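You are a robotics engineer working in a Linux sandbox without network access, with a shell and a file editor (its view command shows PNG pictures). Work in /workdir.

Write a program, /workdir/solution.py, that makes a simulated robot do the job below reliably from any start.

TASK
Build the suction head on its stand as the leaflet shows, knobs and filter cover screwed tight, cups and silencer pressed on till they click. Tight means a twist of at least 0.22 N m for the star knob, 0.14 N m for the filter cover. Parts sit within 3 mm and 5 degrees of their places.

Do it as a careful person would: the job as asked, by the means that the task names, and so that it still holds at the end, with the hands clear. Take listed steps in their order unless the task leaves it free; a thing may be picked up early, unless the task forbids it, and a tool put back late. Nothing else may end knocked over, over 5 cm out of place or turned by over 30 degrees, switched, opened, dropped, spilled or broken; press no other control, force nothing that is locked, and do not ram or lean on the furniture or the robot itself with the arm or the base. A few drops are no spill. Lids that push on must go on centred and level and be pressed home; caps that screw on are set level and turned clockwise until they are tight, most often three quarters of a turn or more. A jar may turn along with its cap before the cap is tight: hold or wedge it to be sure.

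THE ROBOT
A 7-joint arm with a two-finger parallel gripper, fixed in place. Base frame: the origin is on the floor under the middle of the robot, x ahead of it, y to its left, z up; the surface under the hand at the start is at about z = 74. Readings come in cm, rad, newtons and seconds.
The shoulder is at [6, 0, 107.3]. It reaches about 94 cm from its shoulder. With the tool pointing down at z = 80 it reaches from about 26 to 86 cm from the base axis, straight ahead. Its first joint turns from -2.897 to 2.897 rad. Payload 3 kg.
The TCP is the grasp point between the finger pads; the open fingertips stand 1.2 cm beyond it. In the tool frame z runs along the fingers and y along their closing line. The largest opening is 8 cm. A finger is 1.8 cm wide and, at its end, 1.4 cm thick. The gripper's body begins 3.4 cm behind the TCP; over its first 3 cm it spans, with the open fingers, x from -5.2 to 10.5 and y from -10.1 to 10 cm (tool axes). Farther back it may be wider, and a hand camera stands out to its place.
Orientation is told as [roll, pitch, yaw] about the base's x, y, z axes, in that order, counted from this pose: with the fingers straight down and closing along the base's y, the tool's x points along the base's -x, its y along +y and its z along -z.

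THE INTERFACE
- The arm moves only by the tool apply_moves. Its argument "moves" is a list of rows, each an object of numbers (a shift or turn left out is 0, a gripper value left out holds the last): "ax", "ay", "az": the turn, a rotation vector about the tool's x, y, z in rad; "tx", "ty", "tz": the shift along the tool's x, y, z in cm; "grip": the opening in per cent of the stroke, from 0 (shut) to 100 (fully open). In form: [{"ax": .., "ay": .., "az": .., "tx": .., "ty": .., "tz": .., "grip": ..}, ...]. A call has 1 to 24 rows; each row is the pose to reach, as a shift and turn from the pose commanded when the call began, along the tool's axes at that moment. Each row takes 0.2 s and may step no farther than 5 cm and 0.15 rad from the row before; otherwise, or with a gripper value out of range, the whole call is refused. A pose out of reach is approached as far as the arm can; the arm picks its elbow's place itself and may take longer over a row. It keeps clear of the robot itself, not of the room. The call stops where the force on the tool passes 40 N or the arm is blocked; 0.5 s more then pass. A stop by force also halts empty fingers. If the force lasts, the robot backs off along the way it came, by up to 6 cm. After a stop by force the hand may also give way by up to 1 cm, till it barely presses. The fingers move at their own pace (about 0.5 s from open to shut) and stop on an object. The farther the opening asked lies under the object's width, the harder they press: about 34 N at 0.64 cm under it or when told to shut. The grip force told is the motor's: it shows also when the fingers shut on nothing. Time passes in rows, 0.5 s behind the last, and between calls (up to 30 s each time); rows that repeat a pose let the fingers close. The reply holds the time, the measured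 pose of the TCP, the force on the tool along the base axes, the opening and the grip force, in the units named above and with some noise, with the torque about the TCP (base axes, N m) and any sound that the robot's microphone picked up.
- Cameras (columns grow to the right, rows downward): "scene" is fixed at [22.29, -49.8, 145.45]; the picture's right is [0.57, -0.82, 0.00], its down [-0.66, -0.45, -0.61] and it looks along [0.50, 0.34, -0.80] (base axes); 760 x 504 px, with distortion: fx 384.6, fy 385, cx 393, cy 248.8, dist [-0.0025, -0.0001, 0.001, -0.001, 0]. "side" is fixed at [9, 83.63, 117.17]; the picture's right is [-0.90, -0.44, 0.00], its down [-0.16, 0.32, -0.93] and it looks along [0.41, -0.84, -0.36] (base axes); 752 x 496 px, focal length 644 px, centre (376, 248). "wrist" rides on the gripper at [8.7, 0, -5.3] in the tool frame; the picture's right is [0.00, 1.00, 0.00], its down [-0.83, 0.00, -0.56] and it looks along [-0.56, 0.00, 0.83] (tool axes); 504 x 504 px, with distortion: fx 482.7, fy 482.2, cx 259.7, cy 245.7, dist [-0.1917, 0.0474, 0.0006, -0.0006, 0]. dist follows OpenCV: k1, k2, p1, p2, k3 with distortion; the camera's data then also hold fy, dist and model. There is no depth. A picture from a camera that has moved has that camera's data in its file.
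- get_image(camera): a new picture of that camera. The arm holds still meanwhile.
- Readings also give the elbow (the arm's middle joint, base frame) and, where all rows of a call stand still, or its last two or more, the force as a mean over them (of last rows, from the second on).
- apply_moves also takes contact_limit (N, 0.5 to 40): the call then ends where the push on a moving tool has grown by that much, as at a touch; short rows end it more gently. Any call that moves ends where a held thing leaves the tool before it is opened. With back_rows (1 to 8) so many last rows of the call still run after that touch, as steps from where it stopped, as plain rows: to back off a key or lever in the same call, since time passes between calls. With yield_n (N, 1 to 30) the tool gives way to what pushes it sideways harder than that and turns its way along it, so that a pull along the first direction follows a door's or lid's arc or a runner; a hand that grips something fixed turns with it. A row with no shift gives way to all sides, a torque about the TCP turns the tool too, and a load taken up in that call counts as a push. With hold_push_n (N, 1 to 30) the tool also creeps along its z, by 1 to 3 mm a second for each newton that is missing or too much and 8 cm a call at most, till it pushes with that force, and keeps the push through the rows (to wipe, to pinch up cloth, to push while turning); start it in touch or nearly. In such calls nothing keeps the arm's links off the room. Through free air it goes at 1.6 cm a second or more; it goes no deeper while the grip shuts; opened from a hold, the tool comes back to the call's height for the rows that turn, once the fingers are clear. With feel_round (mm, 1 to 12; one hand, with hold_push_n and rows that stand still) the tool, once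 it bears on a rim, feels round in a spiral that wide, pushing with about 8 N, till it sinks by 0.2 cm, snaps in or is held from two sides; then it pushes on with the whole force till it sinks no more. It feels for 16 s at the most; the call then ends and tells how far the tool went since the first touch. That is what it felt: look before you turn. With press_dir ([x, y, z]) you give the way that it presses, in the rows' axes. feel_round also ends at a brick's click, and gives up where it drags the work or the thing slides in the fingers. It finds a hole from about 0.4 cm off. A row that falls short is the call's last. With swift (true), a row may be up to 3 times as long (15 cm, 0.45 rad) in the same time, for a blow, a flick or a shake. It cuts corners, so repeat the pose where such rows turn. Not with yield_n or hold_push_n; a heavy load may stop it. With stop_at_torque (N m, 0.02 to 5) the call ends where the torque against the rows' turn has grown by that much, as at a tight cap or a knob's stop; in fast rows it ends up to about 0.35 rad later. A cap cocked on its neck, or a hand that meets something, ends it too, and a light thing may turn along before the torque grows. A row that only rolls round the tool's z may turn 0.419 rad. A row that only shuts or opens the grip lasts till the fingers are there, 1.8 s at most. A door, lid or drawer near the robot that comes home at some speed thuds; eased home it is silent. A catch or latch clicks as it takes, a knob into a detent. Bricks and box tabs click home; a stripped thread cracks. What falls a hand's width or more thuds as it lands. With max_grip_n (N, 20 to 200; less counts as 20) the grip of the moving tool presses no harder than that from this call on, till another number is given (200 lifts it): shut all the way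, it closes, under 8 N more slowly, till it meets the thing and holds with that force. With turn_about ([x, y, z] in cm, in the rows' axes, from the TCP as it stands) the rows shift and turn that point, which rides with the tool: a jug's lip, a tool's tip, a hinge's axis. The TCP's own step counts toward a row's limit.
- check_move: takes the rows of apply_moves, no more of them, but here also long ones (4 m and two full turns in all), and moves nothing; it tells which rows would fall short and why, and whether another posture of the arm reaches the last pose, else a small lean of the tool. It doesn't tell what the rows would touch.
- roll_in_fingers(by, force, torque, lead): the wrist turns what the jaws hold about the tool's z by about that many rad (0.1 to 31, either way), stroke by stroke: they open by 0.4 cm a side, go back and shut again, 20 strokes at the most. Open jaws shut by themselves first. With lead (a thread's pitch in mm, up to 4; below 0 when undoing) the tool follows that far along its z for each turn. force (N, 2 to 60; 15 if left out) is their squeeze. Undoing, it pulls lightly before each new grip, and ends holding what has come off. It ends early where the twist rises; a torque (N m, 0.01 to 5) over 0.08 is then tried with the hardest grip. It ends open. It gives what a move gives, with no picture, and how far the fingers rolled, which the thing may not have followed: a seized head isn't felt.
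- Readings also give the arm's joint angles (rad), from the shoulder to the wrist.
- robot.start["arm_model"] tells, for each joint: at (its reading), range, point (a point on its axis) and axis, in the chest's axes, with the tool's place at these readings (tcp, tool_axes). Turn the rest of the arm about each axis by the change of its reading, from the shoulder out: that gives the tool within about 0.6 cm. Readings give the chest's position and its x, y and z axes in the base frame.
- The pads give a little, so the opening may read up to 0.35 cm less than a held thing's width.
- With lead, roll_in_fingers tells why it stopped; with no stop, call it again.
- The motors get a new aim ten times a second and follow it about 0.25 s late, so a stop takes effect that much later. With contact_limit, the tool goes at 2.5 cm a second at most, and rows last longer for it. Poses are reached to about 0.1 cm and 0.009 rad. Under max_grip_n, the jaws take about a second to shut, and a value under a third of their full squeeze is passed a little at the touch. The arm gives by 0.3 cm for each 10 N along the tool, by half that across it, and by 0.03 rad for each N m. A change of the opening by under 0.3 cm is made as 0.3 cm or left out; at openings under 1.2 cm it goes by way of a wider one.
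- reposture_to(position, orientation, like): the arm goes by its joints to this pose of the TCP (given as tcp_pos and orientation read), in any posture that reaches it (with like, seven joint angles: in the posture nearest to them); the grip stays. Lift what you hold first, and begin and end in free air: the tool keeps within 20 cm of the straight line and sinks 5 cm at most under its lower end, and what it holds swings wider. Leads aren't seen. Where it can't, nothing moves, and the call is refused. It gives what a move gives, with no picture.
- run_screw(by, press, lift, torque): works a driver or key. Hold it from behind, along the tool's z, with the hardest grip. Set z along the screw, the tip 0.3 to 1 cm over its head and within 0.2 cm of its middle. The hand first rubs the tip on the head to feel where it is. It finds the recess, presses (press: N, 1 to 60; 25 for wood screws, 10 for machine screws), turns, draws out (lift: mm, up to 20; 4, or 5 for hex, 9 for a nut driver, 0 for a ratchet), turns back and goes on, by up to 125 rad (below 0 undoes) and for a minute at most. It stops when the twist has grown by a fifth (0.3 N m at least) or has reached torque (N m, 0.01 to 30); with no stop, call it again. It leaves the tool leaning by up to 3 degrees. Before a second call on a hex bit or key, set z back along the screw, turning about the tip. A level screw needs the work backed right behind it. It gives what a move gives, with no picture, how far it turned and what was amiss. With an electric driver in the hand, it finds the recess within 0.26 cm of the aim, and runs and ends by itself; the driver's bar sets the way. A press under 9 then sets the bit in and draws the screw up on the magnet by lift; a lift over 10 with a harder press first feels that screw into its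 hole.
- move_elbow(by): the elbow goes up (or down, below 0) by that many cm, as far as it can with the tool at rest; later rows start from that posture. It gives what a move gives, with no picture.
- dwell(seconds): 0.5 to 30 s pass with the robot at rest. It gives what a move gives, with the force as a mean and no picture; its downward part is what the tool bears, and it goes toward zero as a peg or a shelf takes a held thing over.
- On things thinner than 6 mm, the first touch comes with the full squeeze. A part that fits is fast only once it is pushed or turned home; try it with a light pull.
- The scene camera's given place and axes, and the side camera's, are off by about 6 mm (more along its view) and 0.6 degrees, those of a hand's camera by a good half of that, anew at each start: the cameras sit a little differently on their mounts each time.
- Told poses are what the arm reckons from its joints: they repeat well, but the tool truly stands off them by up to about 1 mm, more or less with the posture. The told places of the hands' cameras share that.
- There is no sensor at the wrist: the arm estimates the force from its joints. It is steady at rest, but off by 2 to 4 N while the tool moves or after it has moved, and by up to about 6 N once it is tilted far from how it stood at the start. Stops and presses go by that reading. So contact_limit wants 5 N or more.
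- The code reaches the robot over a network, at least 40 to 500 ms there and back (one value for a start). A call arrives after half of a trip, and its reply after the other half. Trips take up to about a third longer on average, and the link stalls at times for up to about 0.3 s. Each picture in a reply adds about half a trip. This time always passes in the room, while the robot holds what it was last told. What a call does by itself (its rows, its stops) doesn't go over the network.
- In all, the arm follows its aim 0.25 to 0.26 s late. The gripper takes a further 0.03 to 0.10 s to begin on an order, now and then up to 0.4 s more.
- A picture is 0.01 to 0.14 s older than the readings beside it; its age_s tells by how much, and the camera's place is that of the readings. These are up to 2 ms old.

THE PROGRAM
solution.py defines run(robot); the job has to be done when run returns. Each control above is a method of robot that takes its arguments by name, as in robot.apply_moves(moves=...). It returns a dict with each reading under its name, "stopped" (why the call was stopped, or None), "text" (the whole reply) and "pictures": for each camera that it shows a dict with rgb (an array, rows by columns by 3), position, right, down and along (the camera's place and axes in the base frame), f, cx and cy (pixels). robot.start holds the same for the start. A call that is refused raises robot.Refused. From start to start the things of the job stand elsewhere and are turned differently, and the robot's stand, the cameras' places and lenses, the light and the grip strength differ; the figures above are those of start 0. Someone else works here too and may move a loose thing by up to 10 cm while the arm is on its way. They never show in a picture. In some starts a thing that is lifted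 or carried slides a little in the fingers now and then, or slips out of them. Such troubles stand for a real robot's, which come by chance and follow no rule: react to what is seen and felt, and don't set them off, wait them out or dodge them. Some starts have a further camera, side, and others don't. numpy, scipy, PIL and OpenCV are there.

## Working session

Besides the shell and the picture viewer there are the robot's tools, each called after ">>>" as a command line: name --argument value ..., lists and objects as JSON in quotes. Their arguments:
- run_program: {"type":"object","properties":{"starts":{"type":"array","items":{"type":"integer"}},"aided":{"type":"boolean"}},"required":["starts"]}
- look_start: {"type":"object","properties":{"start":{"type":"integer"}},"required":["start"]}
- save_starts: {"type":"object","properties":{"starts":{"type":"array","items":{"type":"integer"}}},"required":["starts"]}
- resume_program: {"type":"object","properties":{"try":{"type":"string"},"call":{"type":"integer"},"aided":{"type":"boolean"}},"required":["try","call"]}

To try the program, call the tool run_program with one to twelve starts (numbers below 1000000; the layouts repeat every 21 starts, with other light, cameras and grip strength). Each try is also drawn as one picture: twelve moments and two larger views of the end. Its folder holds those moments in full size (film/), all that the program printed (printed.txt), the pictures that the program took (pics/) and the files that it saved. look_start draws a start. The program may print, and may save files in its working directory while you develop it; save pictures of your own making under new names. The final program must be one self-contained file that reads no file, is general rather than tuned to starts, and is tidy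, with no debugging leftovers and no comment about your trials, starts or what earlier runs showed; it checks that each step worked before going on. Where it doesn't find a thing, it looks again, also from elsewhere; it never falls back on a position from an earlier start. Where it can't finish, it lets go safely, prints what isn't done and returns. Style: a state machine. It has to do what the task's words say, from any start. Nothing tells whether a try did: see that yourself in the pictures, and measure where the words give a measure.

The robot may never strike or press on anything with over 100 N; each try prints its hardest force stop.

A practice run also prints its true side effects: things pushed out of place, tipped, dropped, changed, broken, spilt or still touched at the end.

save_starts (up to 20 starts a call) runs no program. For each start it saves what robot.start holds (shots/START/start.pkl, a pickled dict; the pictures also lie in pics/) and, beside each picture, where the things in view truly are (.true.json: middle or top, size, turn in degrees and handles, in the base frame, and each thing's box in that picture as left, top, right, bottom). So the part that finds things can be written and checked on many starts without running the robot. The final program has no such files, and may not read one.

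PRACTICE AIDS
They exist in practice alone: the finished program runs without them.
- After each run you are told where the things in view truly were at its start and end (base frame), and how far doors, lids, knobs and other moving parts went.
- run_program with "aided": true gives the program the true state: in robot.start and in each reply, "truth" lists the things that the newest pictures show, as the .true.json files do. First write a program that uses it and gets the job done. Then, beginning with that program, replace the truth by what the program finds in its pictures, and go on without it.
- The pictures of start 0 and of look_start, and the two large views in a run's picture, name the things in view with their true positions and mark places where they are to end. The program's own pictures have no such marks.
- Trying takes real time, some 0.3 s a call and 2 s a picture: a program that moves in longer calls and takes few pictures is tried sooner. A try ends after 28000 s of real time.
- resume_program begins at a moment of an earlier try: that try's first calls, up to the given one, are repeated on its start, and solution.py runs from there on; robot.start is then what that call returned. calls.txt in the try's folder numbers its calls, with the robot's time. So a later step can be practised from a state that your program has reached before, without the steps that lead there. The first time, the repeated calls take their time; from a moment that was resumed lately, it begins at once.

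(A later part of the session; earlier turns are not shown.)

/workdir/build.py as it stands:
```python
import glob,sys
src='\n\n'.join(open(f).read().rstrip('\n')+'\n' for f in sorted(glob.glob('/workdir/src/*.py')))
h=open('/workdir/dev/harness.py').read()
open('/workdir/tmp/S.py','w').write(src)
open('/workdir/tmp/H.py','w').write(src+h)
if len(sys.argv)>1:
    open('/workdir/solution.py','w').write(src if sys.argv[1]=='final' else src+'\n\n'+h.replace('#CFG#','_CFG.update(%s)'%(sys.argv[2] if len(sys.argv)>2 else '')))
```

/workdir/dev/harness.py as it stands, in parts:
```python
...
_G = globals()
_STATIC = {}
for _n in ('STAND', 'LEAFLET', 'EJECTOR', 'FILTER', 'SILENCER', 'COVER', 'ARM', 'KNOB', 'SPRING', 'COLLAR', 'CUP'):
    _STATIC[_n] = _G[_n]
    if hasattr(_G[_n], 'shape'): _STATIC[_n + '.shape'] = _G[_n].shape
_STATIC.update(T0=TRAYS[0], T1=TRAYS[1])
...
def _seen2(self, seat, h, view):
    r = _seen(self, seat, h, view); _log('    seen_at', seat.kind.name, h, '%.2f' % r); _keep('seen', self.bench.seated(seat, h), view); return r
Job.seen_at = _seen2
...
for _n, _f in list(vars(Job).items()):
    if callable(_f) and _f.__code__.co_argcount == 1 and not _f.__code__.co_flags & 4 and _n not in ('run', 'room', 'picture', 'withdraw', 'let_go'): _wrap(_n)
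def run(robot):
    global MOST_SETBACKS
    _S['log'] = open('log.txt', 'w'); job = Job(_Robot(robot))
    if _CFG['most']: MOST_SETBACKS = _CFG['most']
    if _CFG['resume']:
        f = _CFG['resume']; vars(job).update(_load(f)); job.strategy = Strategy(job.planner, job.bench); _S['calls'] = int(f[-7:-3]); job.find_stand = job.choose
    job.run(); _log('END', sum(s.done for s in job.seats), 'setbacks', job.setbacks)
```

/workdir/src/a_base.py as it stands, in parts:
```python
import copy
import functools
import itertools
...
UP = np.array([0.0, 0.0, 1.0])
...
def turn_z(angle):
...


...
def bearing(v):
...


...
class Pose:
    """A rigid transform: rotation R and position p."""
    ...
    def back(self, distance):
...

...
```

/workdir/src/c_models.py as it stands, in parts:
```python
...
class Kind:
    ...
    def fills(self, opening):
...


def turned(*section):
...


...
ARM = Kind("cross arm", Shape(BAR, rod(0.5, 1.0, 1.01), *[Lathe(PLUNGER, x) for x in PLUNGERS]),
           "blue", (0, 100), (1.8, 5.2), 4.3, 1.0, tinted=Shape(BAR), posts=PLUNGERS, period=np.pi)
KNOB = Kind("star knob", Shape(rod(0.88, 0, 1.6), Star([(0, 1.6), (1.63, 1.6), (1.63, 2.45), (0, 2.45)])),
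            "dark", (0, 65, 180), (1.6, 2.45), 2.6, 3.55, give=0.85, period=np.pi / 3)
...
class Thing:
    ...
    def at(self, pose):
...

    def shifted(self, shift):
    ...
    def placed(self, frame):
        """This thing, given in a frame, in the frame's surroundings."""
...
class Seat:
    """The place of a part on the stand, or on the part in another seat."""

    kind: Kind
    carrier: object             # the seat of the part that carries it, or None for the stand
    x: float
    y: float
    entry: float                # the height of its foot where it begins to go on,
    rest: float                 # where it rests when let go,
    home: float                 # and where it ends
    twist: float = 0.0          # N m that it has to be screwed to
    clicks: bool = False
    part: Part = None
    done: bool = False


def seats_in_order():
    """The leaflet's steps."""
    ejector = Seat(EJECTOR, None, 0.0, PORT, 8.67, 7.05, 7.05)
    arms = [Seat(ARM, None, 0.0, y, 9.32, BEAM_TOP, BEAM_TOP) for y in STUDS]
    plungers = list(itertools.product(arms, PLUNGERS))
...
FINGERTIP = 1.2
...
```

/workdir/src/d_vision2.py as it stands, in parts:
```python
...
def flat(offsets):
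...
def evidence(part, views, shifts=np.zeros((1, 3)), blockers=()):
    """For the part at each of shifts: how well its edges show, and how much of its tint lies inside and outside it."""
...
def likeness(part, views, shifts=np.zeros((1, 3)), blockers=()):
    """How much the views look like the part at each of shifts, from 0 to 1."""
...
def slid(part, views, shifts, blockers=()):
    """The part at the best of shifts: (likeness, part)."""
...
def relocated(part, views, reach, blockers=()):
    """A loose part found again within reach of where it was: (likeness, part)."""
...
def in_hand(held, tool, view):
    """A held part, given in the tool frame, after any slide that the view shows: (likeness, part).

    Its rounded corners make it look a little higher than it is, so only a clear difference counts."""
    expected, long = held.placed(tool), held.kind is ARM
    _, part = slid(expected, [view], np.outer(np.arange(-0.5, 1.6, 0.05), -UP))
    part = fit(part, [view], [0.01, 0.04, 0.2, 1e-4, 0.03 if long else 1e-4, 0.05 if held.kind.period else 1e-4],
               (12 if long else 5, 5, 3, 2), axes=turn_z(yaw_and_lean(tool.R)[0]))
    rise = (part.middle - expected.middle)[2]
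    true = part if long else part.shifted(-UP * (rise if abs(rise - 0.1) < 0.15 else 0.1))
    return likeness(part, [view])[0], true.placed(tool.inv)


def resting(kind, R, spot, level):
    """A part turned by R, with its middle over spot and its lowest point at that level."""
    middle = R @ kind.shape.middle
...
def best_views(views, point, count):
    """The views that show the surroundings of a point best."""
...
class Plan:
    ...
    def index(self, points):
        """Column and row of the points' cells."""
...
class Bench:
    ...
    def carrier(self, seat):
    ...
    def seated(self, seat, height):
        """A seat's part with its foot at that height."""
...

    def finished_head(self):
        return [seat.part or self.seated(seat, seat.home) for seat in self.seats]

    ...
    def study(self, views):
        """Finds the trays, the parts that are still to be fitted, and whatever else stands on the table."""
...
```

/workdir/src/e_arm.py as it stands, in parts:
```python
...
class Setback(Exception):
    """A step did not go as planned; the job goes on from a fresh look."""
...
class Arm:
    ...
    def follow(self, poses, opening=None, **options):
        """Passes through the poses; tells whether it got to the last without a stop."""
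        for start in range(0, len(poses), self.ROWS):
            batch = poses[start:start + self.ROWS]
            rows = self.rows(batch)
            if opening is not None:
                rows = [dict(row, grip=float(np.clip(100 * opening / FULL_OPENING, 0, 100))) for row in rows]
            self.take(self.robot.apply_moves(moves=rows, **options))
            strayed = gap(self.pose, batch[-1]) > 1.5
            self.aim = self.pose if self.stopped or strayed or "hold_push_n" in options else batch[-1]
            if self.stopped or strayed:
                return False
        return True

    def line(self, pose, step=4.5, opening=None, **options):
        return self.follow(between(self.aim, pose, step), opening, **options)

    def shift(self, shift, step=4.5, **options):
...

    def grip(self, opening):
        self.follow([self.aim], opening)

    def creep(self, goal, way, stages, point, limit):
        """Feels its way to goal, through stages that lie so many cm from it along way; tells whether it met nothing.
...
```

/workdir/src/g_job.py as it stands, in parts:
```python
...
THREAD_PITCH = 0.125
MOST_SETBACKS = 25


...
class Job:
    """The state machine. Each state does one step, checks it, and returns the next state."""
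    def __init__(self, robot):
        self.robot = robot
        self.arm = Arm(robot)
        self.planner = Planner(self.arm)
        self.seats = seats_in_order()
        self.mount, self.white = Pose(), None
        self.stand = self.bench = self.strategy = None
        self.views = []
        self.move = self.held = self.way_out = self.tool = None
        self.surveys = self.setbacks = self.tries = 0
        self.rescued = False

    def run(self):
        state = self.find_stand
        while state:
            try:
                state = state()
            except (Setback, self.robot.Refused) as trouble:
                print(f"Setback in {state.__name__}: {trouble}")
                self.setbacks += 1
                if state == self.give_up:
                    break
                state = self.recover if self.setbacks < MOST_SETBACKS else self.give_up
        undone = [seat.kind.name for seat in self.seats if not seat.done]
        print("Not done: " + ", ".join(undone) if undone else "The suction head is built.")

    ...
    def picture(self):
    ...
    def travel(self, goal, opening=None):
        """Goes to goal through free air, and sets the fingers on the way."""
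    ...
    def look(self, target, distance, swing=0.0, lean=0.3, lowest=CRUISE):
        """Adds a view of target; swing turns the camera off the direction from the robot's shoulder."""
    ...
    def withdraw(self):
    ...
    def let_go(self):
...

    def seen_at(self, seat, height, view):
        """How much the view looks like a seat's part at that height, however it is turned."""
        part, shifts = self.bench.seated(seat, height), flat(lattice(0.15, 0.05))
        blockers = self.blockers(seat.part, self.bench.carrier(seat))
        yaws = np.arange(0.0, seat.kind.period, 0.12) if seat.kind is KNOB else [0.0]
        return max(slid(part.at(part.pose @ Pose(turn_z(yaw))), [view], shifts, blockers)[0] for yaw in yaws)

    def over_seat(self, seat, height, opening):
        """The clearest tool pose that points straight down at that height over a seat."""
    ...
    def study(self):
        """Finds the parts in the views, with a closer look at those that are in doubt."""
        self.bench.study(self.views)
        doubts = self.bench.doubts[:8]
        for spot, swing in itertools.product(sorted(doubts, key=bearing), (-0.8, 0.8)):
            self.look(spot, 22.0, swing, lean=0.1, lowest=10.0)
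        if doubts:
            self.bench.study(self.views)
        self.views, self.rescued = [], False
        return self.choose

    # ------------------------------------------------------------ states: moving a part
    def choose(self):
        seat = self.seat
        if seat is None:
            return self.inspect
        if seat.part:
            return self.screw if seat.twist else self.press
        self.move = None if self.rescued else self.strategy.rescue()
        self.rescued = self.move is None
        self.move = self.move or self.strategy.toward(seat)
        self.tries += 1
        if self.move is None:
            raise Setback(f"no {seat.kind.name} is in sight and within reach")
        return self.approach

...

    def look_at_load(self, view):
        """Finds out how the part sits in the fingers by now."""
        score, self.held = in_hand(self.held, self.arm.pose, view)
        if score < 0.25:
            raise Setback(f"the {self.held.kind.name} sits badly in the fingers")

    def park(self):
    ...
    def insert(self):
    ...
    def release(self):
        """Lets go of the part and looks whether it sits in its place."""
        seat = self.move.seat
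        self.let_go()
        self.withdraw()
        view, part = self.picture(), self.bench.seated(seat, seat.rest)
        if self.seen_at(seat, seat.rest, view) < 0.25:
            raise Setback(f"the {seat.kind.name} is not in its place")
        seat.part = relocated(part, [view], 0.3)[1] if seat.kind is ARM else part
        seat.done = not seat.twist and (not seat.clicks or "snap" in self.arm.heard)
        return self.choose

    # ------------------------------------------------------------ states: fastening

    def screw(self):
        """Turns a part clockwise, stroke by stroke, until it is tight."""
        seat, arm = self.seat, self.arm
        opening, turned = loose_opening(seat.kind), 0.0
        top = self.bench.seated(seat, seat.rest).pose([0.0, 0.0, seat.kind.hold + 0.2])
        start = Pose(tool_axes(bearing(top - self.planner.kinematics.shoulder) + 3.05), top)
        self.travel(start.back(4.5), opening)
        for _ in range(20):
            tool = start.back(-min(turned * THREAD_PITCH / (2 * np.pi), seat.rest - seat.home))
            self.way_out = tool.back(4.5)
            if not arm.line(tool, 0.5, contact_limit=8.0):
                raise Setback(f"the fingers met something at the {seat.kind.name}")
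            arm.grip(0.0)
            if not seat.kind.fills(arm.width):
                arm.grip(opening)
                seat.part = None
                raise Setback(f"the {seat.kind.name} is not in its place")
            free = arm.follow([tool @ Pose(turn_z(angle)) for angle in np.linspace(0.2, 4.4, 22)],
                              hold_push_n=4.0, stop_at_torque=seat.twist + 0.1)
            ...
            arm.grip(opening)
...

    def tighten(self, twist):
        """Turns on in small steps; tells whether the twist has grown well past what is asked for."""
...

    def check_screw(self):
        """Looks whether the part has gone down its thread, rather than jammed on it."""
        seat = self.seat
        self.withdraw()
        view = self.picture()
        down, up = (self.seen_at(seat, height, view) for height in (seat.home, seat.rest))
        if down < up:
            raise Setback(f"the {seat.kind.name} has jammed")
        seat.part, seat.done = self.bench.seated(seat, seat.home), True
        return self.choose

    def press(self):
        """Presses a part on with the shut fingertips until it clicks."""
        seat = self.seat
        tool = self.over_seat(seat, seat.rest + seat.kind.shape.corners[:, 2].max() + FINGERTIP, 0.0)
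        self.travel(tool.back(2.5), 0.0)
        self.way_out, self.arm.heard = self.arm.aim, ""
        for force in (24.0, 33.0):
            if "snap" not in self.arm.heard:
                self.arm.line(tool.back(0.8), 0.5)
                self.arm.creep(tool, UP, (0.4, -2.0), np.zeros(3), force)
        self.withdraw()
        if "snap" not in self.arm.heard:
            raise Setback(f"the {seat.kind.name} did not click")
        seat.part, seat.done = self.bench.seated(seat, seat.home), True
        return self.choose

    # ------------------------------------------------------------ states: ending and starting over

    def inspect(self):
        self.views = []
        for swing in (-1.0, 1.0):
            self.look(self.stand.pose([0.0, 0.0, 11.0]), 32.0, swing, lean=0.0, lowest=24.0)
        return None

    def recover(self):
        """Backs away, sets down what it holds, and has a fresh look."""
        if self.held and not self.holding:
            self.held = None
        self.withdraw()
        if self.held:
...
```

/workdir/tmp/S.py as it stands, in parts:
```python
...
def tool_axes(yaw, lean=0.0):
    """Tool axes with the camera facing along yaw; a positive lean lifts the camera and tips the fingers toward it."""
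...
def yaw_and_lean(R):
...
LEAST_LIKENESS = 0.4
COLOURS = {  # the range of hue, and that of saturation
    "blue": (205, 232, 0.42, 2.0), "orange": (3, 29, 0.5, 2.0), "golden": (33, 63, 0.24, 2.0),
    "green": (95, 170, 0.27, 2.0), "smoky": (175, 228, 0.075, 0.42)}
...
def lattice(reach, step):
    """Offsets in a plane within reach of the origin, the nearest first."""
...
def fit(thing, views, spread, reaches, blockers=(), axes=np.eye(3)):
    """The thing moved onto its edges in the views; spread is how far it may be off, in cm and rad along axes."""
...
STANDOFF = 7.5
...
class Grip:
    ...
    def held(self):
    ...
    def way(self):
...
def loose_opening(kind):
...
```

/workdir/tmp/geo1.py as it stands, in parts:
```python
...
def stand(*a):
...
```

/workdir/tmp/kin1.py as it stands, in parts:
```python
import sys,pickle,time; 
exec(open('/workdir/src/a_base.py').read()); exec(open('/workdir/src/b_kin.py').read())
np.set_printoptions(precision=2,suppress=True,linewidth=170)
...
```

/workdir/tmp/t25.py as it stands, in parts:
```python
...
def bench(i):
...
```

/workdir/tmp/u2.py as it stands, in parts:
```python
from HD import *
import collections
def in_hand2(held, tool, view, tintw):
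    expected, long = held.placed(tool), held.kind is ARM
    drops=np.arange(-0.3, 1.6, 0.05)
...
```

```bash
cd /workdir; cp -r src tmp/src_ctx4; python3 - <<'E'
import re
def sub(f,a,b,n=1):
    s=open(f).read(); assert s.count(a)>=1,(f,a); assert n!=1 or s.count(a)==1,(f,a,s.count(a)); open(f,'w').write(s.replace(a,b))
sub('src/a_base.py',"import copy\n","import collections\nimport copy\n")
sub('src/e_arm.py','''            self.aim = self.pose if self.stopped or strayed or "hold_push_n" in options else batch[-1]
            if self.stopped or strayed:
                return False
''','''            if self.stopped or strayed:
                self.aim = self.pose
                return False
            self.aim = batch[-1]
            if "hold_push_n" in options:
                self.aim = self.aim.shifted((self.pose.p - self.aim.p) * UP)
''')
sub('src/d_vision2.py','''    expected, long = held.placed(tool), held.kind is ARM
    _, part = slid(expected, [view], np.outer(np.arange(-0.5, 1.6, 0.05), -UP))
    part = fit(part, [view], [0.01, 0.04, 0.2, 1e-4, 0.03 if long else 1e-4, 0.05 if held.kind.period else 1e-4],
               (12 if long else 5, 5, 3, 2), axes=turn_z(yaw_and_lean(tool.R)[0]))
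    rise = (part.middle - expected.middle)[2]
    true = part if long else part.shifted(-UP * (rise if abs(rise - 0.1) < 0.15 else 0.1))
    return likeness(part, [view])[0], true.placed(tool.inv)
''','''    expected, long = held.placed(tool), held.kind is ARM
    rises = np.arange(-1.6, 0.8, 0.05)
    edges, inside, outside = evidence(expected, [view], np.outer(rises, UP))
    merits = edges + 0.5 * (inside - outside) * (held.kind.tint in COLOURS) - 0.1 * np.abs(rises - 0.1)
    spread = [0.01, 0.04, 0.2, 1e-4, 0.03 if long else 1e-4, 0.05 if held.kind.period else 1e-4]
    part = fit(expected.shifted(rises[merits.argmax()] * UP), [view], spread, (12 if long else 5, 5, 3, 2),
               axes=turn_z(yaw_and_lean(tool.R)[0]))
    score = max(likeness(part, [view])[0], evidence(part, [view])[0, 0])
    rise = (part.middle - expected.middle)[2]
    return score, part.shifted(-UP * (rise if abs(rise - 0.1) < 0.3 else 0.1)).placed(tool.inv)
''')
sub('src/c_models.py','''    part: Part = None
    done: bool = False
''','''    part: Part = None
    turned: float = 0.0         # rad that the part has been screwed on so far
    done: bool = False

    @property
    def fastened(self):
        return bool(self.twist) or self.clicks
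''')
f='src/g_job.py'
sub(f,"MOST_SETBACKS = 25\n","STROKE = 4.4                    # rad that the wrist turns a threaded part at a time\nMOST_SETBACKS = 8               # for one seat\nMOST_MOVES = 30\n")
sub(f,"        self.surveys = self.setbacks = self.tries = 0\n","        self.setbacks, self.moves = collections.Counter(), collections.Counter()\n        self.surveys = self.tries = 0\n")
sub(f,'''                self.setbacks += 1
                if state == self.give_up:
                    break
                state = self.recover if self.setbacks < MOST_SETBACKS else self.give_up
''','''                if state == self.give_up:
                    break
                self.setbacks[self.seat] += 1
                state = self.recover if self.setbacks[self.seat] < MOST_SETBACKS else self.give_up
''')
sub(f,'''    def seen_at(self, seat, height, view):
        """How much the view looks like a seat's part at that height, however it is turned."""
        part, shifts = self.bench.seated(seat, height), flat(lattice(0.15, 0.05))
        blockers = self.blockers(seat.part, self.bench.carrier(seat))
        yaws = np.arange(0.0, seat.kind.period, 0.12) if seat.kind is KNOB else [0.0]
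        return max(slid(part.at(part.pose @ Pose(turn_z(yaw))), [view], shifts, blockers)[0] for yaw in yaws)
''','''    def seen_at(self, seat, height, views):
        """How much the views look like a seat's part at that height, however it is turned."""
        part, shifts = self.bench.seated(seat, height), flat(lattice(0.15, 0.05))
        views, blockers = best_views(views, part.middle, 4), self.blockers(seat.part, self.bench.carrier(seat))
        yaws = np.arange(0.0, seat.kind.period, 0.12) if seat.kind is KNOB else [0.0]
        return max(slid(part.at(part.pose @ Pose(turn_z(yaw))), views, shifts, blockers)[0] for yaw in yaws)

    def sighted(self, seat, views):
        """The same for the part at any stage of being fastened."""
        return max(self.seen_at(seat, height, views) for height in {seat.rest, seat.home})

    def accept(self, seat, views):
        """Notes that a seat's part has come to rest in it."""
        part = self.bench.seated(seat, seat.rest)
        seat.part = relocated(part, best_views(views, part.middle, 4), 0.3)[1] if seat.kind is ARM else part
        seat.done = not seat.fastened
''')
sub(f,'''        self.bench.study(self.views)
        doubts = self.bench.doubts[:8]
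''','''        seat = self.seat
        sighted = self.sighted(seat, self.views) if seat and self.moves[seat] else 0.0
        if seat and sighted < 0.2:
            seat.part, seat.turned = None, 0.0
        self.bench.study(self.views)
        doubts = self.bench.doubts[:8]
''')
sub(f,'''        self.views, self.rescued = [], False
        return self.choose
''','''        if sighted > LEAST_LIKENESS and not seat.part and self.bench.lacks(seat.kind):
            self.accept(seat, self.views)
        self.views, self.rescued = [], False
        return self.choose
''')
sub(f,'''        if seat.part:
            return self.screw if seat.twist else self.press
''','''        self.moves[seat] += 1
        if self.moves[seat] > MOST_MOVES:
            return self.give_up
        if seat.part:
            return self.screw if seat.twist else self.press
''')
sub(f,'''        self.tries += 1
        if self.move is None:''','''        if self.move is None:''')
sub(f,'''    def look_at_load(self, view):
        """Finds out how the part sits in the fingers by now."""
        score, self.held = in_hand(self.held, self.arm.pose, view)
        if score < 0.25:
            raise Setback(f"the {self.held.kind.name} sits badly in the fingers")
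''','''    def look_at_load(self, view):
        """Finds out how the part sits in the fingers by now."""
        score, self.held = in_hand(self.held, self.arm.pose, view)
        if score < 0.1:
            raise Setback(f"the {self.held.kind.name} sits badly in the fingers")
''')
sub(f,'''        view, part = self.picture(), self.bench.seated(seat, seat.rest)
        if self.seen_at(seat, seat.rest, view) < 0.25:
            raise Setback(f"the {seat.kind.name} is not in its place")
        seat.part = relocated(part, [view], 0.3)[1] if seat.kind is ARM else part
        seat.done = not seat.twist and (not seat.clicks or "snap" in self.arm.heard)
        return self.choose
''','''        views = [self.picture()]
        if self.seen_at(seat, seat.rest, views) < 0.3:
            raise Setback(f"the {seat.kind.name} is not in its place")
        self.accept(seat, views)
        if seat.clicks and "snap" in self.arm.heard:
            self.finish(seat)
        return self.choose
''')
s=open(f).read()
a=s.index("    def screw(self):"); b=s.index("    def tighten(self, twist):")
s=s[:a]+'''    def finish(self, seat):
        seat.part, seat.done = self.bench.seated(seat, seat.home), True

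    def screw(self):
        """Turns a part clockwise, stroke by stroke, until it is tight; a second go begins by loosening it."""
        seat, arm = self.seat, self.arm
        opening = loose_opening(seat.kind)
        top = self.bench.seated(seat, seat.rest).pose([0.0, 0.0, seat.kind.hold + 0.2])
        start = Pose(tool_axes(bearing(top - self.planner.kinematics.shoulder) + 3.05), top)
        self.travel(start.back(4.5), opening)
        for loosen in [seat.turned > 0] + [False] * 20:
            tool = start.back(-min(seat.turned * THREAD_PITCH / (2 * np.pi), seat.rest - seat.home))
            self.way_out, arm.aim = tool.back(4.5), arm.pose
            if not arm.line(tool, 0.5, contact_limit=8.0):
                raise Setback(f"the fingers met something at the {seat.kind.name}")
            if loosen:
                arm.roll(tool, 0.0, STROKE)
                arm.grip(0.0)
                arm.roll(tool, STROKE, 0.0)
            arm.grip(0.0)
            if not seat.kind.fills(arm.width):
                arm.grip(opening)
                raise Setback(f"the {seat.kind.name} is not in its place")
            free = arm.roll(tool, 0.0, STROKE, 0.2, hold_push_n=4.0, stop_at_torque=seat.twist + 0.1)
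            tight = not free and self.tighten(seat.twist)
            arm.grip(opening)
            stroke = (bearing(tool.R[:, 1]) - bearing(arm.pose.R[:, 1]) + 0.5) % (2 * np.pi) - 0.5
            seat.turned += stroke - STROKE * loosen
            if tight:
                self.way_out = arm.aim.shifted(4.5 * UP)
                return self.check_screw
            arm.roll(tool, stroke, 0.0)
        raise Setback(f"the {seat.kind.name} does not get tight")

'''+s[b:]
a=s.index("    def check_screw(self):")
s=s[:a]+'''    def check_screw(self):
        """Makes sure that the part has gone down its thread, rather than jammed on it."""
        seat = self.seat
        self.withdraw()
        if seat.turned / (2 * np.pi) < 0.7 * (seat.rest - seat.home) / THREAD_PITCH:
            views = [self.picture()]
            if self.seen_at(seat, seat.home, views) < self.seen_at(seat, seat.rest, views):
                raise Setback(f"the {seat.kind.name} has jammed")
        self.finish(seat)
        return self.choose

    def press(self):
        """Presses a part on with the shut fingertips until it clicks, or is felt to be home already."""
        seat = self.seat
        tool = self.over_seat(seat, seat.rest + seat.kind.shape.corners[:, 2].max() + FINGERTIP, 0.0)
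        self.travel(tool.back(2.5), 0.0)
        self.way_out, self.arm.heard = self.arm.aim, ""
        for force in (24.0, 33.0):
            if "snap" not in self.arm.heard:
                self.arm.line(tool.back(0.8), 0.5)
                self.arm.creep(tool, UP, (0.4, -2.0), np.zeros(3), force)
        depth = (tool.p - self.arm.pose.p)[2]
        self.withdraw()
        if "snap" not in self.arm.heard and not 0.08 < depth < 0.6:
            raise Setback(f"the {seat.kind.name} did not click")
        self.finish(seat)
        return self.choose

    # ------------------------------------------------------------ states: ending and starting over

    def inspect(self):
        """Looks whether the parts that hold all the others are still in their places."""
        self.views = []
        for swing in (-1.0, 0.0, 1.0):
            self.look(self.stand.pose([0.0, 0.0, 11.0]), 32.0, swing, lean=0.0, lowest=24.0)
        for seat in self.seats:
            if seat.fastened and self.views and self.seen_at(seat, seat.home, self.views) < 0.2:
                seat.done = False
                raise Setback(f"the {seat.kind.name} is no longer in its place")
        return None

    def recover(self):
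        """Backs away, puts back what it holds, and has a fresh look."""
        self.withdraw()
        if self.holding:
            self.put_back()
        self.held = None
        return self.survey if self.stand else self.find_stand

    def put_back(self):
        """Sets the held part down where it was taken."""
        tool = self.move.grip.tool
        self.travel(tool.back(STANDOFF))
        self.way_out = self.arm.aim
        self.arm.creep(tool, -tool.axis, (3.5, 1.5, 0.0), np.zeros(3), 5.0)
        self.let_go()
        self.withdraw()

    def give_up(self):
        """Leaves the hand empty and clear of everything."""
        self.withdraw()
        if self.holding:
            try:
                self.put_back()
            except Setback:
                self.way_out = self.arm.aim
                self.arm.shift((self.bench.level - self.arm.aim.p[2]) * UP, 0.5, contact_limit=5.0)
                self.let_go()
                self.withdraw()
        return None


def run(robot):
    Job(robot).run()
'''
open(f,'w').write(s)
sub('src/e_arm.py','''    def grip(self, opening):''','''    def roll(self, tool, start, end, step=0.35, **options):
        """Turns about the axis of a tool pose, from one angle to another."""
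        angles = np.linspace(start, end, int(abs(end - start) / step) + 2)[1:]
        return self.follow([tool @ Pose(turn_z(angle)) for angle in angles], **options)

    def grip(self, opening):''')
sub('src/d_vision2.py','''    def finished_head(self):''','''    def lacks(self, kind):
        """Whether there are fewer loose parts of a kind than empty seats for them."""
        return sum(part.kind is kind for part in self.loose) < sum(seat.kind is kind and not seat.part for seat in self.seats)

    def finished_head(self):''')
h='dev/harness.py'
sub(h,"self.bench.seated(seat, h), view); return r","self.bench.seated(seat, h), view if len(view) < 2 else None); return r")
sub(h,"'picture', 'withdraw', 'let_go')","'picture', 'withdraw', 'let_go', 'put_back')")
sub(h,"'setbacks', job.setbacks)","'setbacks', sum(job.setbacks.values()), 'turned', [round(s.turned, 1) for s in job.seats if s.twist])")
sub(h,"    _STATIC[_n] = _G[_n]\n","    _STATIC[_n] = _G[_n]\n")
E
python3 build.py && python3 -c "import sys; sys.path.insert(0,'tmp'); import H" && cat tmp/t25.py tmp/D.py; ls data | head -30
```

```text
from D import *
import sys
cv2.setNumThreads(1)
K={k.name:k for k in KINDS}
def bench(i):
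    C,tr,cl,table,lf,loose=pickle.load(open(f'/workdir/data/c{i}.pkl','rb')); c=pickle.load(open('/workdir/data/cal.pkl','rb'))[i]
    B=Bench.__new__(Bench); B.stand=Thing(STAND,Pose(*c['stand'])); B.seats=seats_in_order(); B.level=B.stand.pose.p[2]; B.plan=Plan(B.stand.pose); B.table=table
    B.leaflet=Thing(LEAFLET,Pose(*lf)); B.trays=[Thing(TRAYS[k],Pose(R,p)) for k,R,p in tr]; B.loose=[Part(K[n],Pose(R,p)) for n,R,p in loose]; B.clutter=cl
    return B
class A: pass
def sim(i):
    B=bench(i); a=A(); a.robot=A(); a.robot.start=raw(i)['start']; pl=Planner(a); S=Strategy(pl,B); out=[]; t0=time.time()
    def at(p): a.aim=p; a.joints=pl.postures([p])[0][0]
    def go(room,g,op,load=None):
        w=pl.route(room,g,op,load)
        if w is None: out.append('NOROUTE')
        at(g)
    at(Pose(tool_axes(0),[45,0,107]))
    def do(m):
        room=S.room_without(m.part); go(B.room(),m.grip.tool.back(STANDOFF),m.grip.opening); h=m.grip.held; k=h.kind; B.loose.remove(m.part)
        L=yaw_and_lean(m.grip.tool.R)[1]
        if m.seat:
            rise=m.seat.entry-m.seat.rest+HOVER
            t=pl.fitting(room,h,B.seated(m.seat,m.seat.rest).pose,rise); go(room,t.shifted(rise*UP),k.width,h); m.seat.part=B.seated(m.seat,m.seat.home)
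            if abs(L)>.01 or m.grip.opening<k.width+1.3: out.append('%s(%.2f>%.2f)'%(k.name[:4],L,lean_on(h)))
        else:
            t=S.parking(room,h,m.tilt,m.spots); go(room,t.shifted(4*UP),k.width,h); p=h.placed(t)
            ax=UP if m.tilt==0 else unit(p.pose.axis*[1,1,0])*np.sin(np.radians(m.tilt))+UP*np.cos(np.radians(m.tilt))
            B.loose.append(resting(k,turn_onto(p.pose.axis,ax)@p.pose.R,p.middle,B.level)); at(t.back(STANDOFF))
            out.append('P %s %d>%d(%.2f>%.2f s%.2f)'%(k.name[:4],np.degrees(m.part.tilt),m.tilt,L,yaw_and_lean(t.R)[1],angle_between(p.pose.axis,ax)))
    for n,seat in enumerate(B.seats):
        if n==0:
            for _ in range(9):
                m=S.rescue()
                if not m: break
                out.append('resc'); do(m)
        for tries in range(6):
            m=S.toward(seat)
            if m is None: out.append(('NONE ' if any(p.kind is seat.kind for p in B.loose) else 'missing ')+seat.kind.name); break
            do(m)
            if seat.part: break
        else: out.append('LOOP')
        seat.part=seat.part or B.seated(seat,seat.home)
    print(i,'%.0fs'%(time.time()-t0),' '.join(out),flush=True)
if __name__=='__main__':
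    for i in map(int,sys.argv[1:]): sim(i)
from S import *
import pickle,time,json,glob
from sheet import sheet
np.set_printoptions(precision=2,suppress=True,linewidth=170)
def raw(i): return pickle.load(open(f'/workdir/data/{i}.pkl','rb'))
def truth(i):
    T=[]
    for f in glob.glob(f'/workdir/shots/{i}/pics/*.true.json'):
        for t in json.load(open(f))['things']:
            if t['centre'] not in [u['centre'] for u in T]: T.append(t)
    return T
def data(i,white=None):
    d=raw(i); c=pickle.load(open('/workdir/data/cal.pkl','rb'))[i]
    vs=[View(e[0],Pose(*c['mount']),c['white'],Thing(fingers(8.0),Pose(e[1],e[2]))) for e in d['rec']]
    return vs,Thing(STAND,Pose(*c['stand']))
def overlay(v,things,z=2,crop=None,centre=None,col=(255,0,255)):
    im=cv2.resize(((v.photo.rgb[:,:,::-1]/255.)**.75*255).astype(np.uint8),None,fx=z,fy=z,interpolation=cv2.INTER_CUBIC)
    for t in things:
        pts,_=t.edges(v.pose.p); uv=v.pixels(pts[v.shows(pts)])
        for u in uv: cv2.circle(im,tuple(np.round(((u+.5)*z-.5)*8).astype(int)),6,col,-1,cv2.LINE_AA,3)
    if crop:
        c=(v.pixels(things[0].pose(things[0].shape.middle) if centre is None else centre)+.5)*z
        im=cv2.getRectSubPix(im,(crop,crop),tuple(c))
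    return im
NAMES={'cross arm':ARM,'plunger spring':SPRING,'brass collar':COLLAR,'filter element':FILTER,'vacuum ejector':EJECTOR,'star knob':KNOB,'bellows cup':CUP}
KINDS = (ARM, CUP, SILENCER, EJECTOR, COLLAR, COVER, KNOB, FILTER, SPRING)
1.pkl
10.pkl
11.pkl
12.pkl
13.pkl
14.pkl
15.pkl
16.pkl
17.pkl
18.pkl
19.pkl
2.pkl
20.pkl
21.pkl
3.pkl
4.pkl
5.pkl
6.pkl
7.pkl
8.pkl
9.pkl
c1.pkl
c10.pkl
c11.pkl
c12.pkl
c13.pkl
c14.pkl
c15.pkl
c16.pkl
c17.pkl
```

```bash
cd /workdir; python3 - <<'E'
def sub(f,a,b,n=1):
    s=open(f).read(); assert s.count(a)==n,(f,a,s.count(a)); open(f,'w').write(s.replace(a,b))
f='src/g_job.py'
sub(f,'''            self.let_go()
            raise Setback(f"the fingers did not get''','''            self.held = None
            self.arm.grip(grip.opening)
            raise Setback(f"the fingers did not get''')
sub(f,'''        self.withdraw()
        if self.holding:
            self.put_back()
''','''        self.withdraw()
        if self.loaded:
            self.put_back()
''')
sub(f,'''        self.withdraw()
        if self.holding:
            try:''','''        self.withdraw()
        if self.loaded:
            try:''')
sub(f,'''    @property
    def holding(self):
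        return bool(self.held) and self.held.kind.fills(self.arm.width)
''','''    @property
    def loaded(self):
        """Whether the part that was taken is still between the fingers in any way."""
        return bool(self.held) and self.arm.width > 0.2

    @property
    def holding(self):
        """Whether it is held as it should be."""
        return self.loaded and self.held.kind.fills(self.arm.width)
''')
E
python3 build.py dev "most=3"
```

```text
(no output)
```

>>> run_program --starts '[4,5,7,9,10,13]' --aided true

```text
start 4: the program ran to its end; ended at 775 s after 382 calls; force stops 0; side effects: none; picture: runs/018_start4/film.png
truly, at the start (base frame, cm): cross arm middle [59.4, 31.2, 77.1], turned -45.0 degrees; plunger spring middle [22.4, 76.4, 75.3], turned 150.0 degrees; brass collar middle [16.8, 74.3, 74.5], turned -24.0 degrees; plunger spring middle [11.6, 48.2, 75.3], turned -141.0 degrees; brass collar middle [59.3, 48.4, 74.5], turned 118.0 degrees; cross arm middle [58.3, 19.4, 77.1], turned 139.0 degrees; plunger spring middle [37.9, 52.3, 75.3], turned 174.0 degrees; brass collar middle [13.5, 60.7, 75.5], turned -16.0 degrees; plunger spring middle [33.3, 35.7, 75.3], turned 67.0 degrees; brass collar middle [17.5, 54.7, 75.5], turned -129.0 degrees; filter element middle [65.3, 44.0, 75.5], turned -100.0 degrees; vacuum ejector middle [69.1, 26.9, 75.1], turned -138.0 degrees; star knob middle [41.4, 17.8, 75.2], turned -64.0 degrees; bellows cup middle [26.2, 38.5, 75.3], turned 84.0 degrees; bellows cup middle [16.3, 43.9, 75.3], turned -58.0 degrees; star knob middle [39.1, 29.8, 75.2], turned -66.0 degrees
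truly, at the end (base frame, cm): cross arm middle [59.4, 31.2, 77.1], turned -45.0 degrees; plunger spring middle [22.4, 76.4, 75.3], turned 150.0 degrees; brass collar middle [16.8, 74.3, 74.5], turned -24.0 degrees; plunger spring middle [11.6, 48.2, 75.3], turned -141.0 degrees; brass collar middle [59.3, 48.4, 74.5], turned 118.0 degrees; cross arm middle [58.3, 19.4, 77.1], turned 139.0 degrees; plunger spring middle [37.9, 52.3, 75.3], turned 174.0 degrees; brass collar middle [13.5, 60.7, 75.5], turned -16.0 degrees; plunger spring middle [33.3, 35.7, 75.3], turned 67.0 degrees; brass collar middle [17.5, 54.7, 75.5], turned -129.0 degrees; filter element middle [44.3, 42.1, 83.3], turned -85.0 degrees; vacuum ejector middle [48.4, 37.8, 83.1], turned -161.0 degrees; star knob middle [41.4, 17.8, 75.2], turned -64.0 degrees; bellows cup middle [26.2, 38.5, 75.3], turned 84.0 degrees; bellows cup middle [16.3, 43.9, 75.3], turned -58.0 degrees; star knob middle [39.1, 29.8, 75.2], turned -66.0 degrees
Setback in park: there is no clear way
Setback in park: there is no clear way
Setback in park: there is no clear way
Not done: silencer, cross arm, cross arm, star knob, star knob, spring, spring, spring, spring, collar, collar, collar, collar, cup, cup, cup, cup

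start 5: the program ran to its end; ended at 1788 s after 858 calls; force stops 0; side effects: none; picture: runs/018_start5/film.png
truly, at the start (base frame, cm): cross arm middle [47.1, 23.3, 77.1], turned 48.0 degrees; plunger spring middle [15.8, 45.3, 75.3], turned 120.0 degrees; brass collar middle [25.8, 51.9, 74.5], turned -70.0 degrees; plunger spring middle [34.2, 33.0, 75.3], turned -25.0 degrees; brass collar middle [19.9, 48.1, 74.5], turned -16.0 degrees; cross arm middle [54.2, 51.3, 77.1], turned 46.0 degrees; plunger spring middle [34.9, 63.1, 75.3], turned -31.0 degrees; brass collar middle [31.8, 59.8, 74.5], turned -163.0 degrees; plunger spring middle [17.7, 77.4, 76.3], turned -41.0 degrees; brass collar middle [18.0, 70.9, 75.5], turned -100.0 degrees; filter element middle [62.7, 11.3, 74.9], turned -35.0 degrees; vacuum ejector middle [75.3, 24.1, 77.1], turned 38.0 degrees; star knob middle [63.1, 36.9, 75.2], turned 175.0 degrees; bellows cup middle [5.4, 56.1, 75.3], turned -64.0 degrees; bellows cup middle [13.5, 82.7, 75.3], turned 43.0 degrees; star knob middle [57.7, 21.4, 76.2], turned 132.0 degrees
truly, at the end (base frame, cm): 
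The suction head is built.

start 7: the program ran to its end; ended at 1995 s after 887 calls; force stops 0; side effects: none; picture: runs/018_start7/film.png
truly, at the start (base frame, cm): cross arm middle [41.7, 13.9, 77.1], turned 0.0 degrees; plunger spring middle [37.5, 10.1, 75.3], turned -62.0 degrees; brass collar middle [50.7, 22.2, 74.5], turned -80.0 degrees; plunger spring middle [59.6, 22.0, 75.3], turned 106.0 degrees; brass collar middle [70.1, 26.9, 74.5], turned 142.0 degrees; cross arm middle [49.5, -3.8, 77.1], turned 34.0 degrees; plunger spring middle [66.5, 7.2, 75.3], turned 87.0 degrees; brass collar middle [80.0, 42.2, 74.5], turned 114.0 degrees; plunger spring middle [80.0, 34.1, 75.3], turned -9.0 degrees; brass collar middle [65.7, 14.7, 74.5], turned 87.0 degrees; filter element middle [60.6, -15.3, 75.5], turned -73.0 degrees; vacuum ejector middle [63.0, -7.1, 76.1], turned -54.0 degrees; star knob middle [71.9, 0.5, 75.2], turned -52.0 degrees; bellows cup middle [57.3, 58.2, 75.3], turned 111.0 degrees; bellows cup middle [48.9, 40.7, 76.3], turned -23.0 degrees; star knob middle [76.5, -26.7, 75.2], turned 67.0 degrees
truly, at the end (base frame, cm): cross arm middle [55.9, 20.5, 84.1], turned -90.0 degrees; plunger spring middle [62.5, 1.5, 83.9], turned -76.0 degrees; brass collar middle [49.5, 20.6, 85.7], turned 129.0 degrees; plunger spring middle [49.4, 20.6, 83.9], turned 150.0 degrees; brass collar middle [62.5, 1.4, 85.7], turned 126.0 degrees; cross arm middle [56.0, 1.5, 84.1], turned 90.0 degrees; plunger spring middle [49.4, 1.5, 83.9], turned 75.0 degrees; brass collar middle [62.5, 20.6, 85.7], turned 113.0 degrees; plunger spring middle [62.5, 20.5, 83.9], turned 60.0 degrees; brass collar middle [49.5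, 1.4, 85.7], turned -77.0 degrees; filter element middle [56.0, 13.6, 83.3], turned -44.0 degrees; vacuum ejector middle [56.0, 7.5, 83.1], turned -39.0 degrees; star knob middle [56.0, 1.5, 83.4], turned -96.0 degrees; bellows cup middle [62.4, 20.5, 87.6], turned 80.0 degrees; bellows cup middle [62.5, 1.5, 87.6], turned -53.0 degrees; star knob middle [56.0, 20.5, 83.4], turned 59.0 degrees
Setback in park: there is no place to set the spring down
Setback in park: there is no place to set the spring down
The suction head is built.

start 9: the program ran to its end; ended at 2006 s after 1560 calls; force stops 0; side effects: none; picture: runs/018_start9/film.png
truly, at the start (base frame, cm): cross arm middle [48.0, 62.5, 77.1], turned -178.0 degrees; plunger spring middle [-10.8, 60.7, 75.3], turned 171.0 degrees; brass collar middle [-6.3, 34.5, 74.5], turned -177.0 degrees; plunger spring middle [14.3, 43.6, 76.3], turned 91.0 degrees; brass collar middle [19.2, 46.2, 74.5], turned 61.0 degrees; cross arm middle [50.6, 38.9, 77.1], turned 13.0 degrees; plunger spring middle [42.7, 43.4, 75.3], turned 76.0 degrees; brass collar middle [18.6, 67.8, 74.5], turned -109.0 degrees; plunger spring middle [36.5, 38.7, 75.3], turned 130.0 degrees; brass collar middle [2.1, 68.7, 74.5], turned 23.0 degrees; filter element middle [62.1, 65.4, 75.5], turned -158.0 degrees; vacuum ejector middle [71.5, 42.6, 77.1], turned -1.0 degrees; star knob middle [37.5, 64.5, 75.2], turned 18.0 degrees; bellows cup middle [13.6, 31.1, 75.3], turned -86.0 degrees; bellows cup middle [3.8, 32.0, 75.3], turned 43.0 degrees; star knob middle [82.3, 44.1, 75.2], turned 78.0 degrees
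truly, at the end (base frame, cm): cross arm middle [43.5, 51.0, 84.1], turned 179.0 degrees; plunger spring middle [-10.8, 60.7, 75.3], turned 171.0 degrees; brass collar middle [-6.3, 34.5, 74.5], turned -177.0 degrees; plunger spring middle [14.3, 43.6, 76.3], turned 91.0 degrees; brass collar middle [19.2, 46.2, 74.5], turned 61.0 degrees; cross arm middle [24.5, 50.9, 84.1], turned -180.0 degrees; plunger spring middle [-14.1, 48.7, 75.3], turned 152.0 degrees; brass collar middle [18.6, 67.8, 74.5], turned -109.0 degrees; plunger spring middle [36.5, 38.7, 75.3], turned 130.0 degrees; brass collar middle [2.1, 68.7, 74.5], turned 23.0 degrees; filter element middle [31.5, 50.9, 83.3], turned -98.0 degrees; vacuum ejector middle [37.5, 51.0, 83.1], turned 30.0 degrees; star knob middle [43.5, 51.0, 83.4], turned 28.0 degrees; bellows cup middle [13.6, 31.1, 75.3], turned -86.0 degrees; bellows cup middle [3.8, 32.0, 75.3], turned 43.0 degrees; star knob middle [82.3, 44.1, 75.2], turned 78.0 degrees
Setback in screw: the star knob does not get tight
Setback in screw: the star knob does not get tight
Setback in screw: row 1 steps farther than a row can; nothing moved
Not done: star knob, star knob, spring, spring, spring, spring, collar, collar, collar, collar, cup, cup, cup, cup

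start 10: the program crashed; ended at 493 s after 213 calls; force stops 0; side effects: none; picture: runs/018_start10/film.png
truly, at the start (base frame, cm): cross arm middle [51.2, -6.3, 77.1], turned -37.0 degrees; plunger spring middle [47.2, 23.9, 75.3], turned -67.0 degrees; brass collar middle [48.2, 48.3, 74.5], turned 102.0 degrees; plunger spring middle [81.0, 12.7, 75.3], turned -14.0 degrees; brass collar middle [76.1, 53.1, 74.5], turned 165.0 degrees; cross arm middle [71.9, -17.3, 77.1], turned -98.0 degrees; plunger spring middle [65.0, 46.8, 74.7], turned 0.0 degrees; brass collar middle [58.2, 19.5, 74.5], turned 7.0 degrees; plunger spring middle [81.4, 26.5, 75.3], turned -95.0 degrees; brass collar middle [74.1, 26.9, 75.5], turned 75.0 degrees; filter element middle [57.2, 8.9, 75.5], turned 36.0 degrees; vacuum ejector middle [86.4, -15.6, 76.1], turned -137.0 degrees; star knob middle [76.9, -6.9, 75.2], turned -42.0 degrees; bellows cup middle [48.1, 37.8, 75.3], turned -63.0 degrees; bellows cup middle [75.9, 33.1, 76.3], turned -139.0 degrees; star knob middle [77.4, -26.9, 75.2], turned 22.0 degrees
truly, at the end (base frame, cm): cross arm middle [51.2, -6.3, 77.1], turned -37.0 degrees; plunger spring middle [47.2, 23.9, 75.3], turned -67.0 degrees; brass collar middle [48.2, 48.3, 74.5], turned 102.0 degrees; plunger spring middle [81.0, 12.7, 75.3], turned -14.0 degrees; brass collar middle [76.1, 53.1, 74.5], turned 165.0 degrees; cross arm middle [71.9, -17.3, 77.1], turned -98.0 degrees; plunger spring middle [65.0, 46.8, 74.7], turned 0.0 degrees; brass collar middle [52.3, 19.6, 74.5], turned 20.0 degrees; plunger spring middle [81.4, 26.5, 75.3], turned -95.0 degrees; brass collar middle [74.1, 26.9, 75.5], turned 75.0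 degrees; filter element middle [66.0, 8.5, 83.3], turned 25.0 degrees; vacuum ejector middle [66.0, 2.5, 83.1], turned -137.0 degrees; star knob middle [76.9, -6.9, 75.2], turned -42.0 degrees; bellows cup middle [48.1, 37.8, 75.3], turned -63.0 degrees; bellows cup middle [75.9, 33.1, 76.3], turned -139.0 degrees; star knob middle [77.4, -26.9, 75.2], turned 22.0 degrees
Setback in screw: row 1 steps farther than a row can; nothing moved
Traceback (most recent call last):
  File "solution.py", line 2184, in run
    job.run(); _log('END', sum(s.done for s in job.seats), 'setbacks', sum(job.setbacks.values()), 'turned', [round(s.turned, 1) for s in job.seats if s.twist])
    ~~~~~~~^^
  File "solution.py", line 1659, in run
    state = state()
  File "solution.py", line 2166, in g
    try: r = f(self)
             ~^^^^^^
  File "solution.py", line 1817, in study
    self.bench.study(self.views)
    ~~~~~~~~~~~~~~~~^^^^^^^^^^^^
  File "solution.py", line 2155, in _study2
    t = _time.process_time(); _keep('study', self, views) if _CFG.get('keep_study', True) else 0; _study(self, views)
                                                                                                  ~~~~~~^^^^^^^^^^^^^
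  File "solution.py", line 1094, in study
    self.find_trays(around)
    ~~~~~~~~~~~~~~~^^^^^^^^
  File "solution.py", line 1105, in find_trays
    dark = self.plan.mean(views, [-np.log(np.clip(view.photo.hsv()[2], 0.4, 1.5)) for view in views], BOARD_TOP)
  File "solution.py", line 963, in mean
    return (total / count).astype(np.float32)
           ^^^^^^^^^^^^^^^^^^^^^^
AttributeError: 'float' object has no attribute 'astype'

start 13: the program ran to its end; ended at 1219 s after 460 calls; force stops 0; side effects: none; picture: runs/018_start13/film.png
truly, at the start (base frame, cm): cross arm middle [59.2, -40.0, 77.1], turned -131.0 degrees; plunger spring middle [36.4, 22.2, 75.3], turned -51.0 degrees; brass collar middle [26.8, 20.5, 74.5], turned 159.0 degrees; plunger spring middle [26.8, 38.0, 75.3], turned 121.0 degrees; brass collar middle [60.3, 26.2, 74.5], turned 149.0 degrees; cross arm middle [43.3, -4.4, 77.1], turned -111.0 degrees; plunger spring middle [50.1, 23.5, 75.3], turned -99.0 degrees; brass collar middle [34.4, 32.3, 75.5], turned 46.0 degrees; plunger spring middle [64.7, 49.4, 75.3], turned -51.0 degrees; brass collar middle [58.7, 6.2, 74.5], turned 65.0 degrees; filter element middle [47.3, -12.7, 75.5], turned -38.0 degrees; vacuum ejector middle [38.1, -31.2, 77.1], turned 102.0 degrees; star knob middle [28.3, -34.7, 75.2], turned 70.0 degrees; bellows cup middle [44.1, 57.8, 75.3], turned 38.0 degrees; bellows cup middle [32.3, 7.9, 75.3], turned 157.0 degrees; star knob middle [53.8, -15.9, 75.2], turned -104.0 degrees
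truly, at the end (base frame, cm): cross arm middle [46.4, 17.5, 84.6], turned -62.0 degrees; plunger spring middle [34.0, 57.7, 75.3], turned -11.0 degrees; brass collar middle [26.8, 20.5, 74.5], turned 159.0 degrees; plunger spring middle [26.8, 38.0, 75.3], turned 121.0 degrees; brass collar middle [60.3, 26.2, 74.5], turned 149.0 degrees; cross arm middle [46.0, 1.5, 84.1], turned -90.0 degrees; plunger spring middle [62.1, -15.7, 75.3], turned 95.0 degrees; brass collar middle [34.4, 32.3, 75.5], turned 46.0 degrees; plunger spring middle [64.7, 49.4, 75.3], turned -51.0 degrees; brass collar middle [58.7, 6.2, 74.5], turned 65.0 degrees; filter element middle [45.9, 13.5, 83.3], turned 39.0 degrees; vacuum ejector middle [46.0, 7.6, 83.1], turned 147.0 degrees; star knob middle [28.3, -34.7, 75.2], turned 70.0 degrees; bellows cup middle [44.1, 57.8, 75.3], turned 38.0 degrees; bellows cup middle [62.9, -24.2, 75.3], turned 142.0 degrees; star knob middle [53.8, -15.9, 75.2], turned -104.0 degrees
Setback in release: the cross arm is not in its place
Setback in choose: no cross arm is in sight and within reach
Setback in choose: no cross arm is in sight and within reach
Not done: cross arm, star knob, star knob, spring, spring, spring, spring, collar, collar, collar, collar, cup, cup, cup, cup
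```

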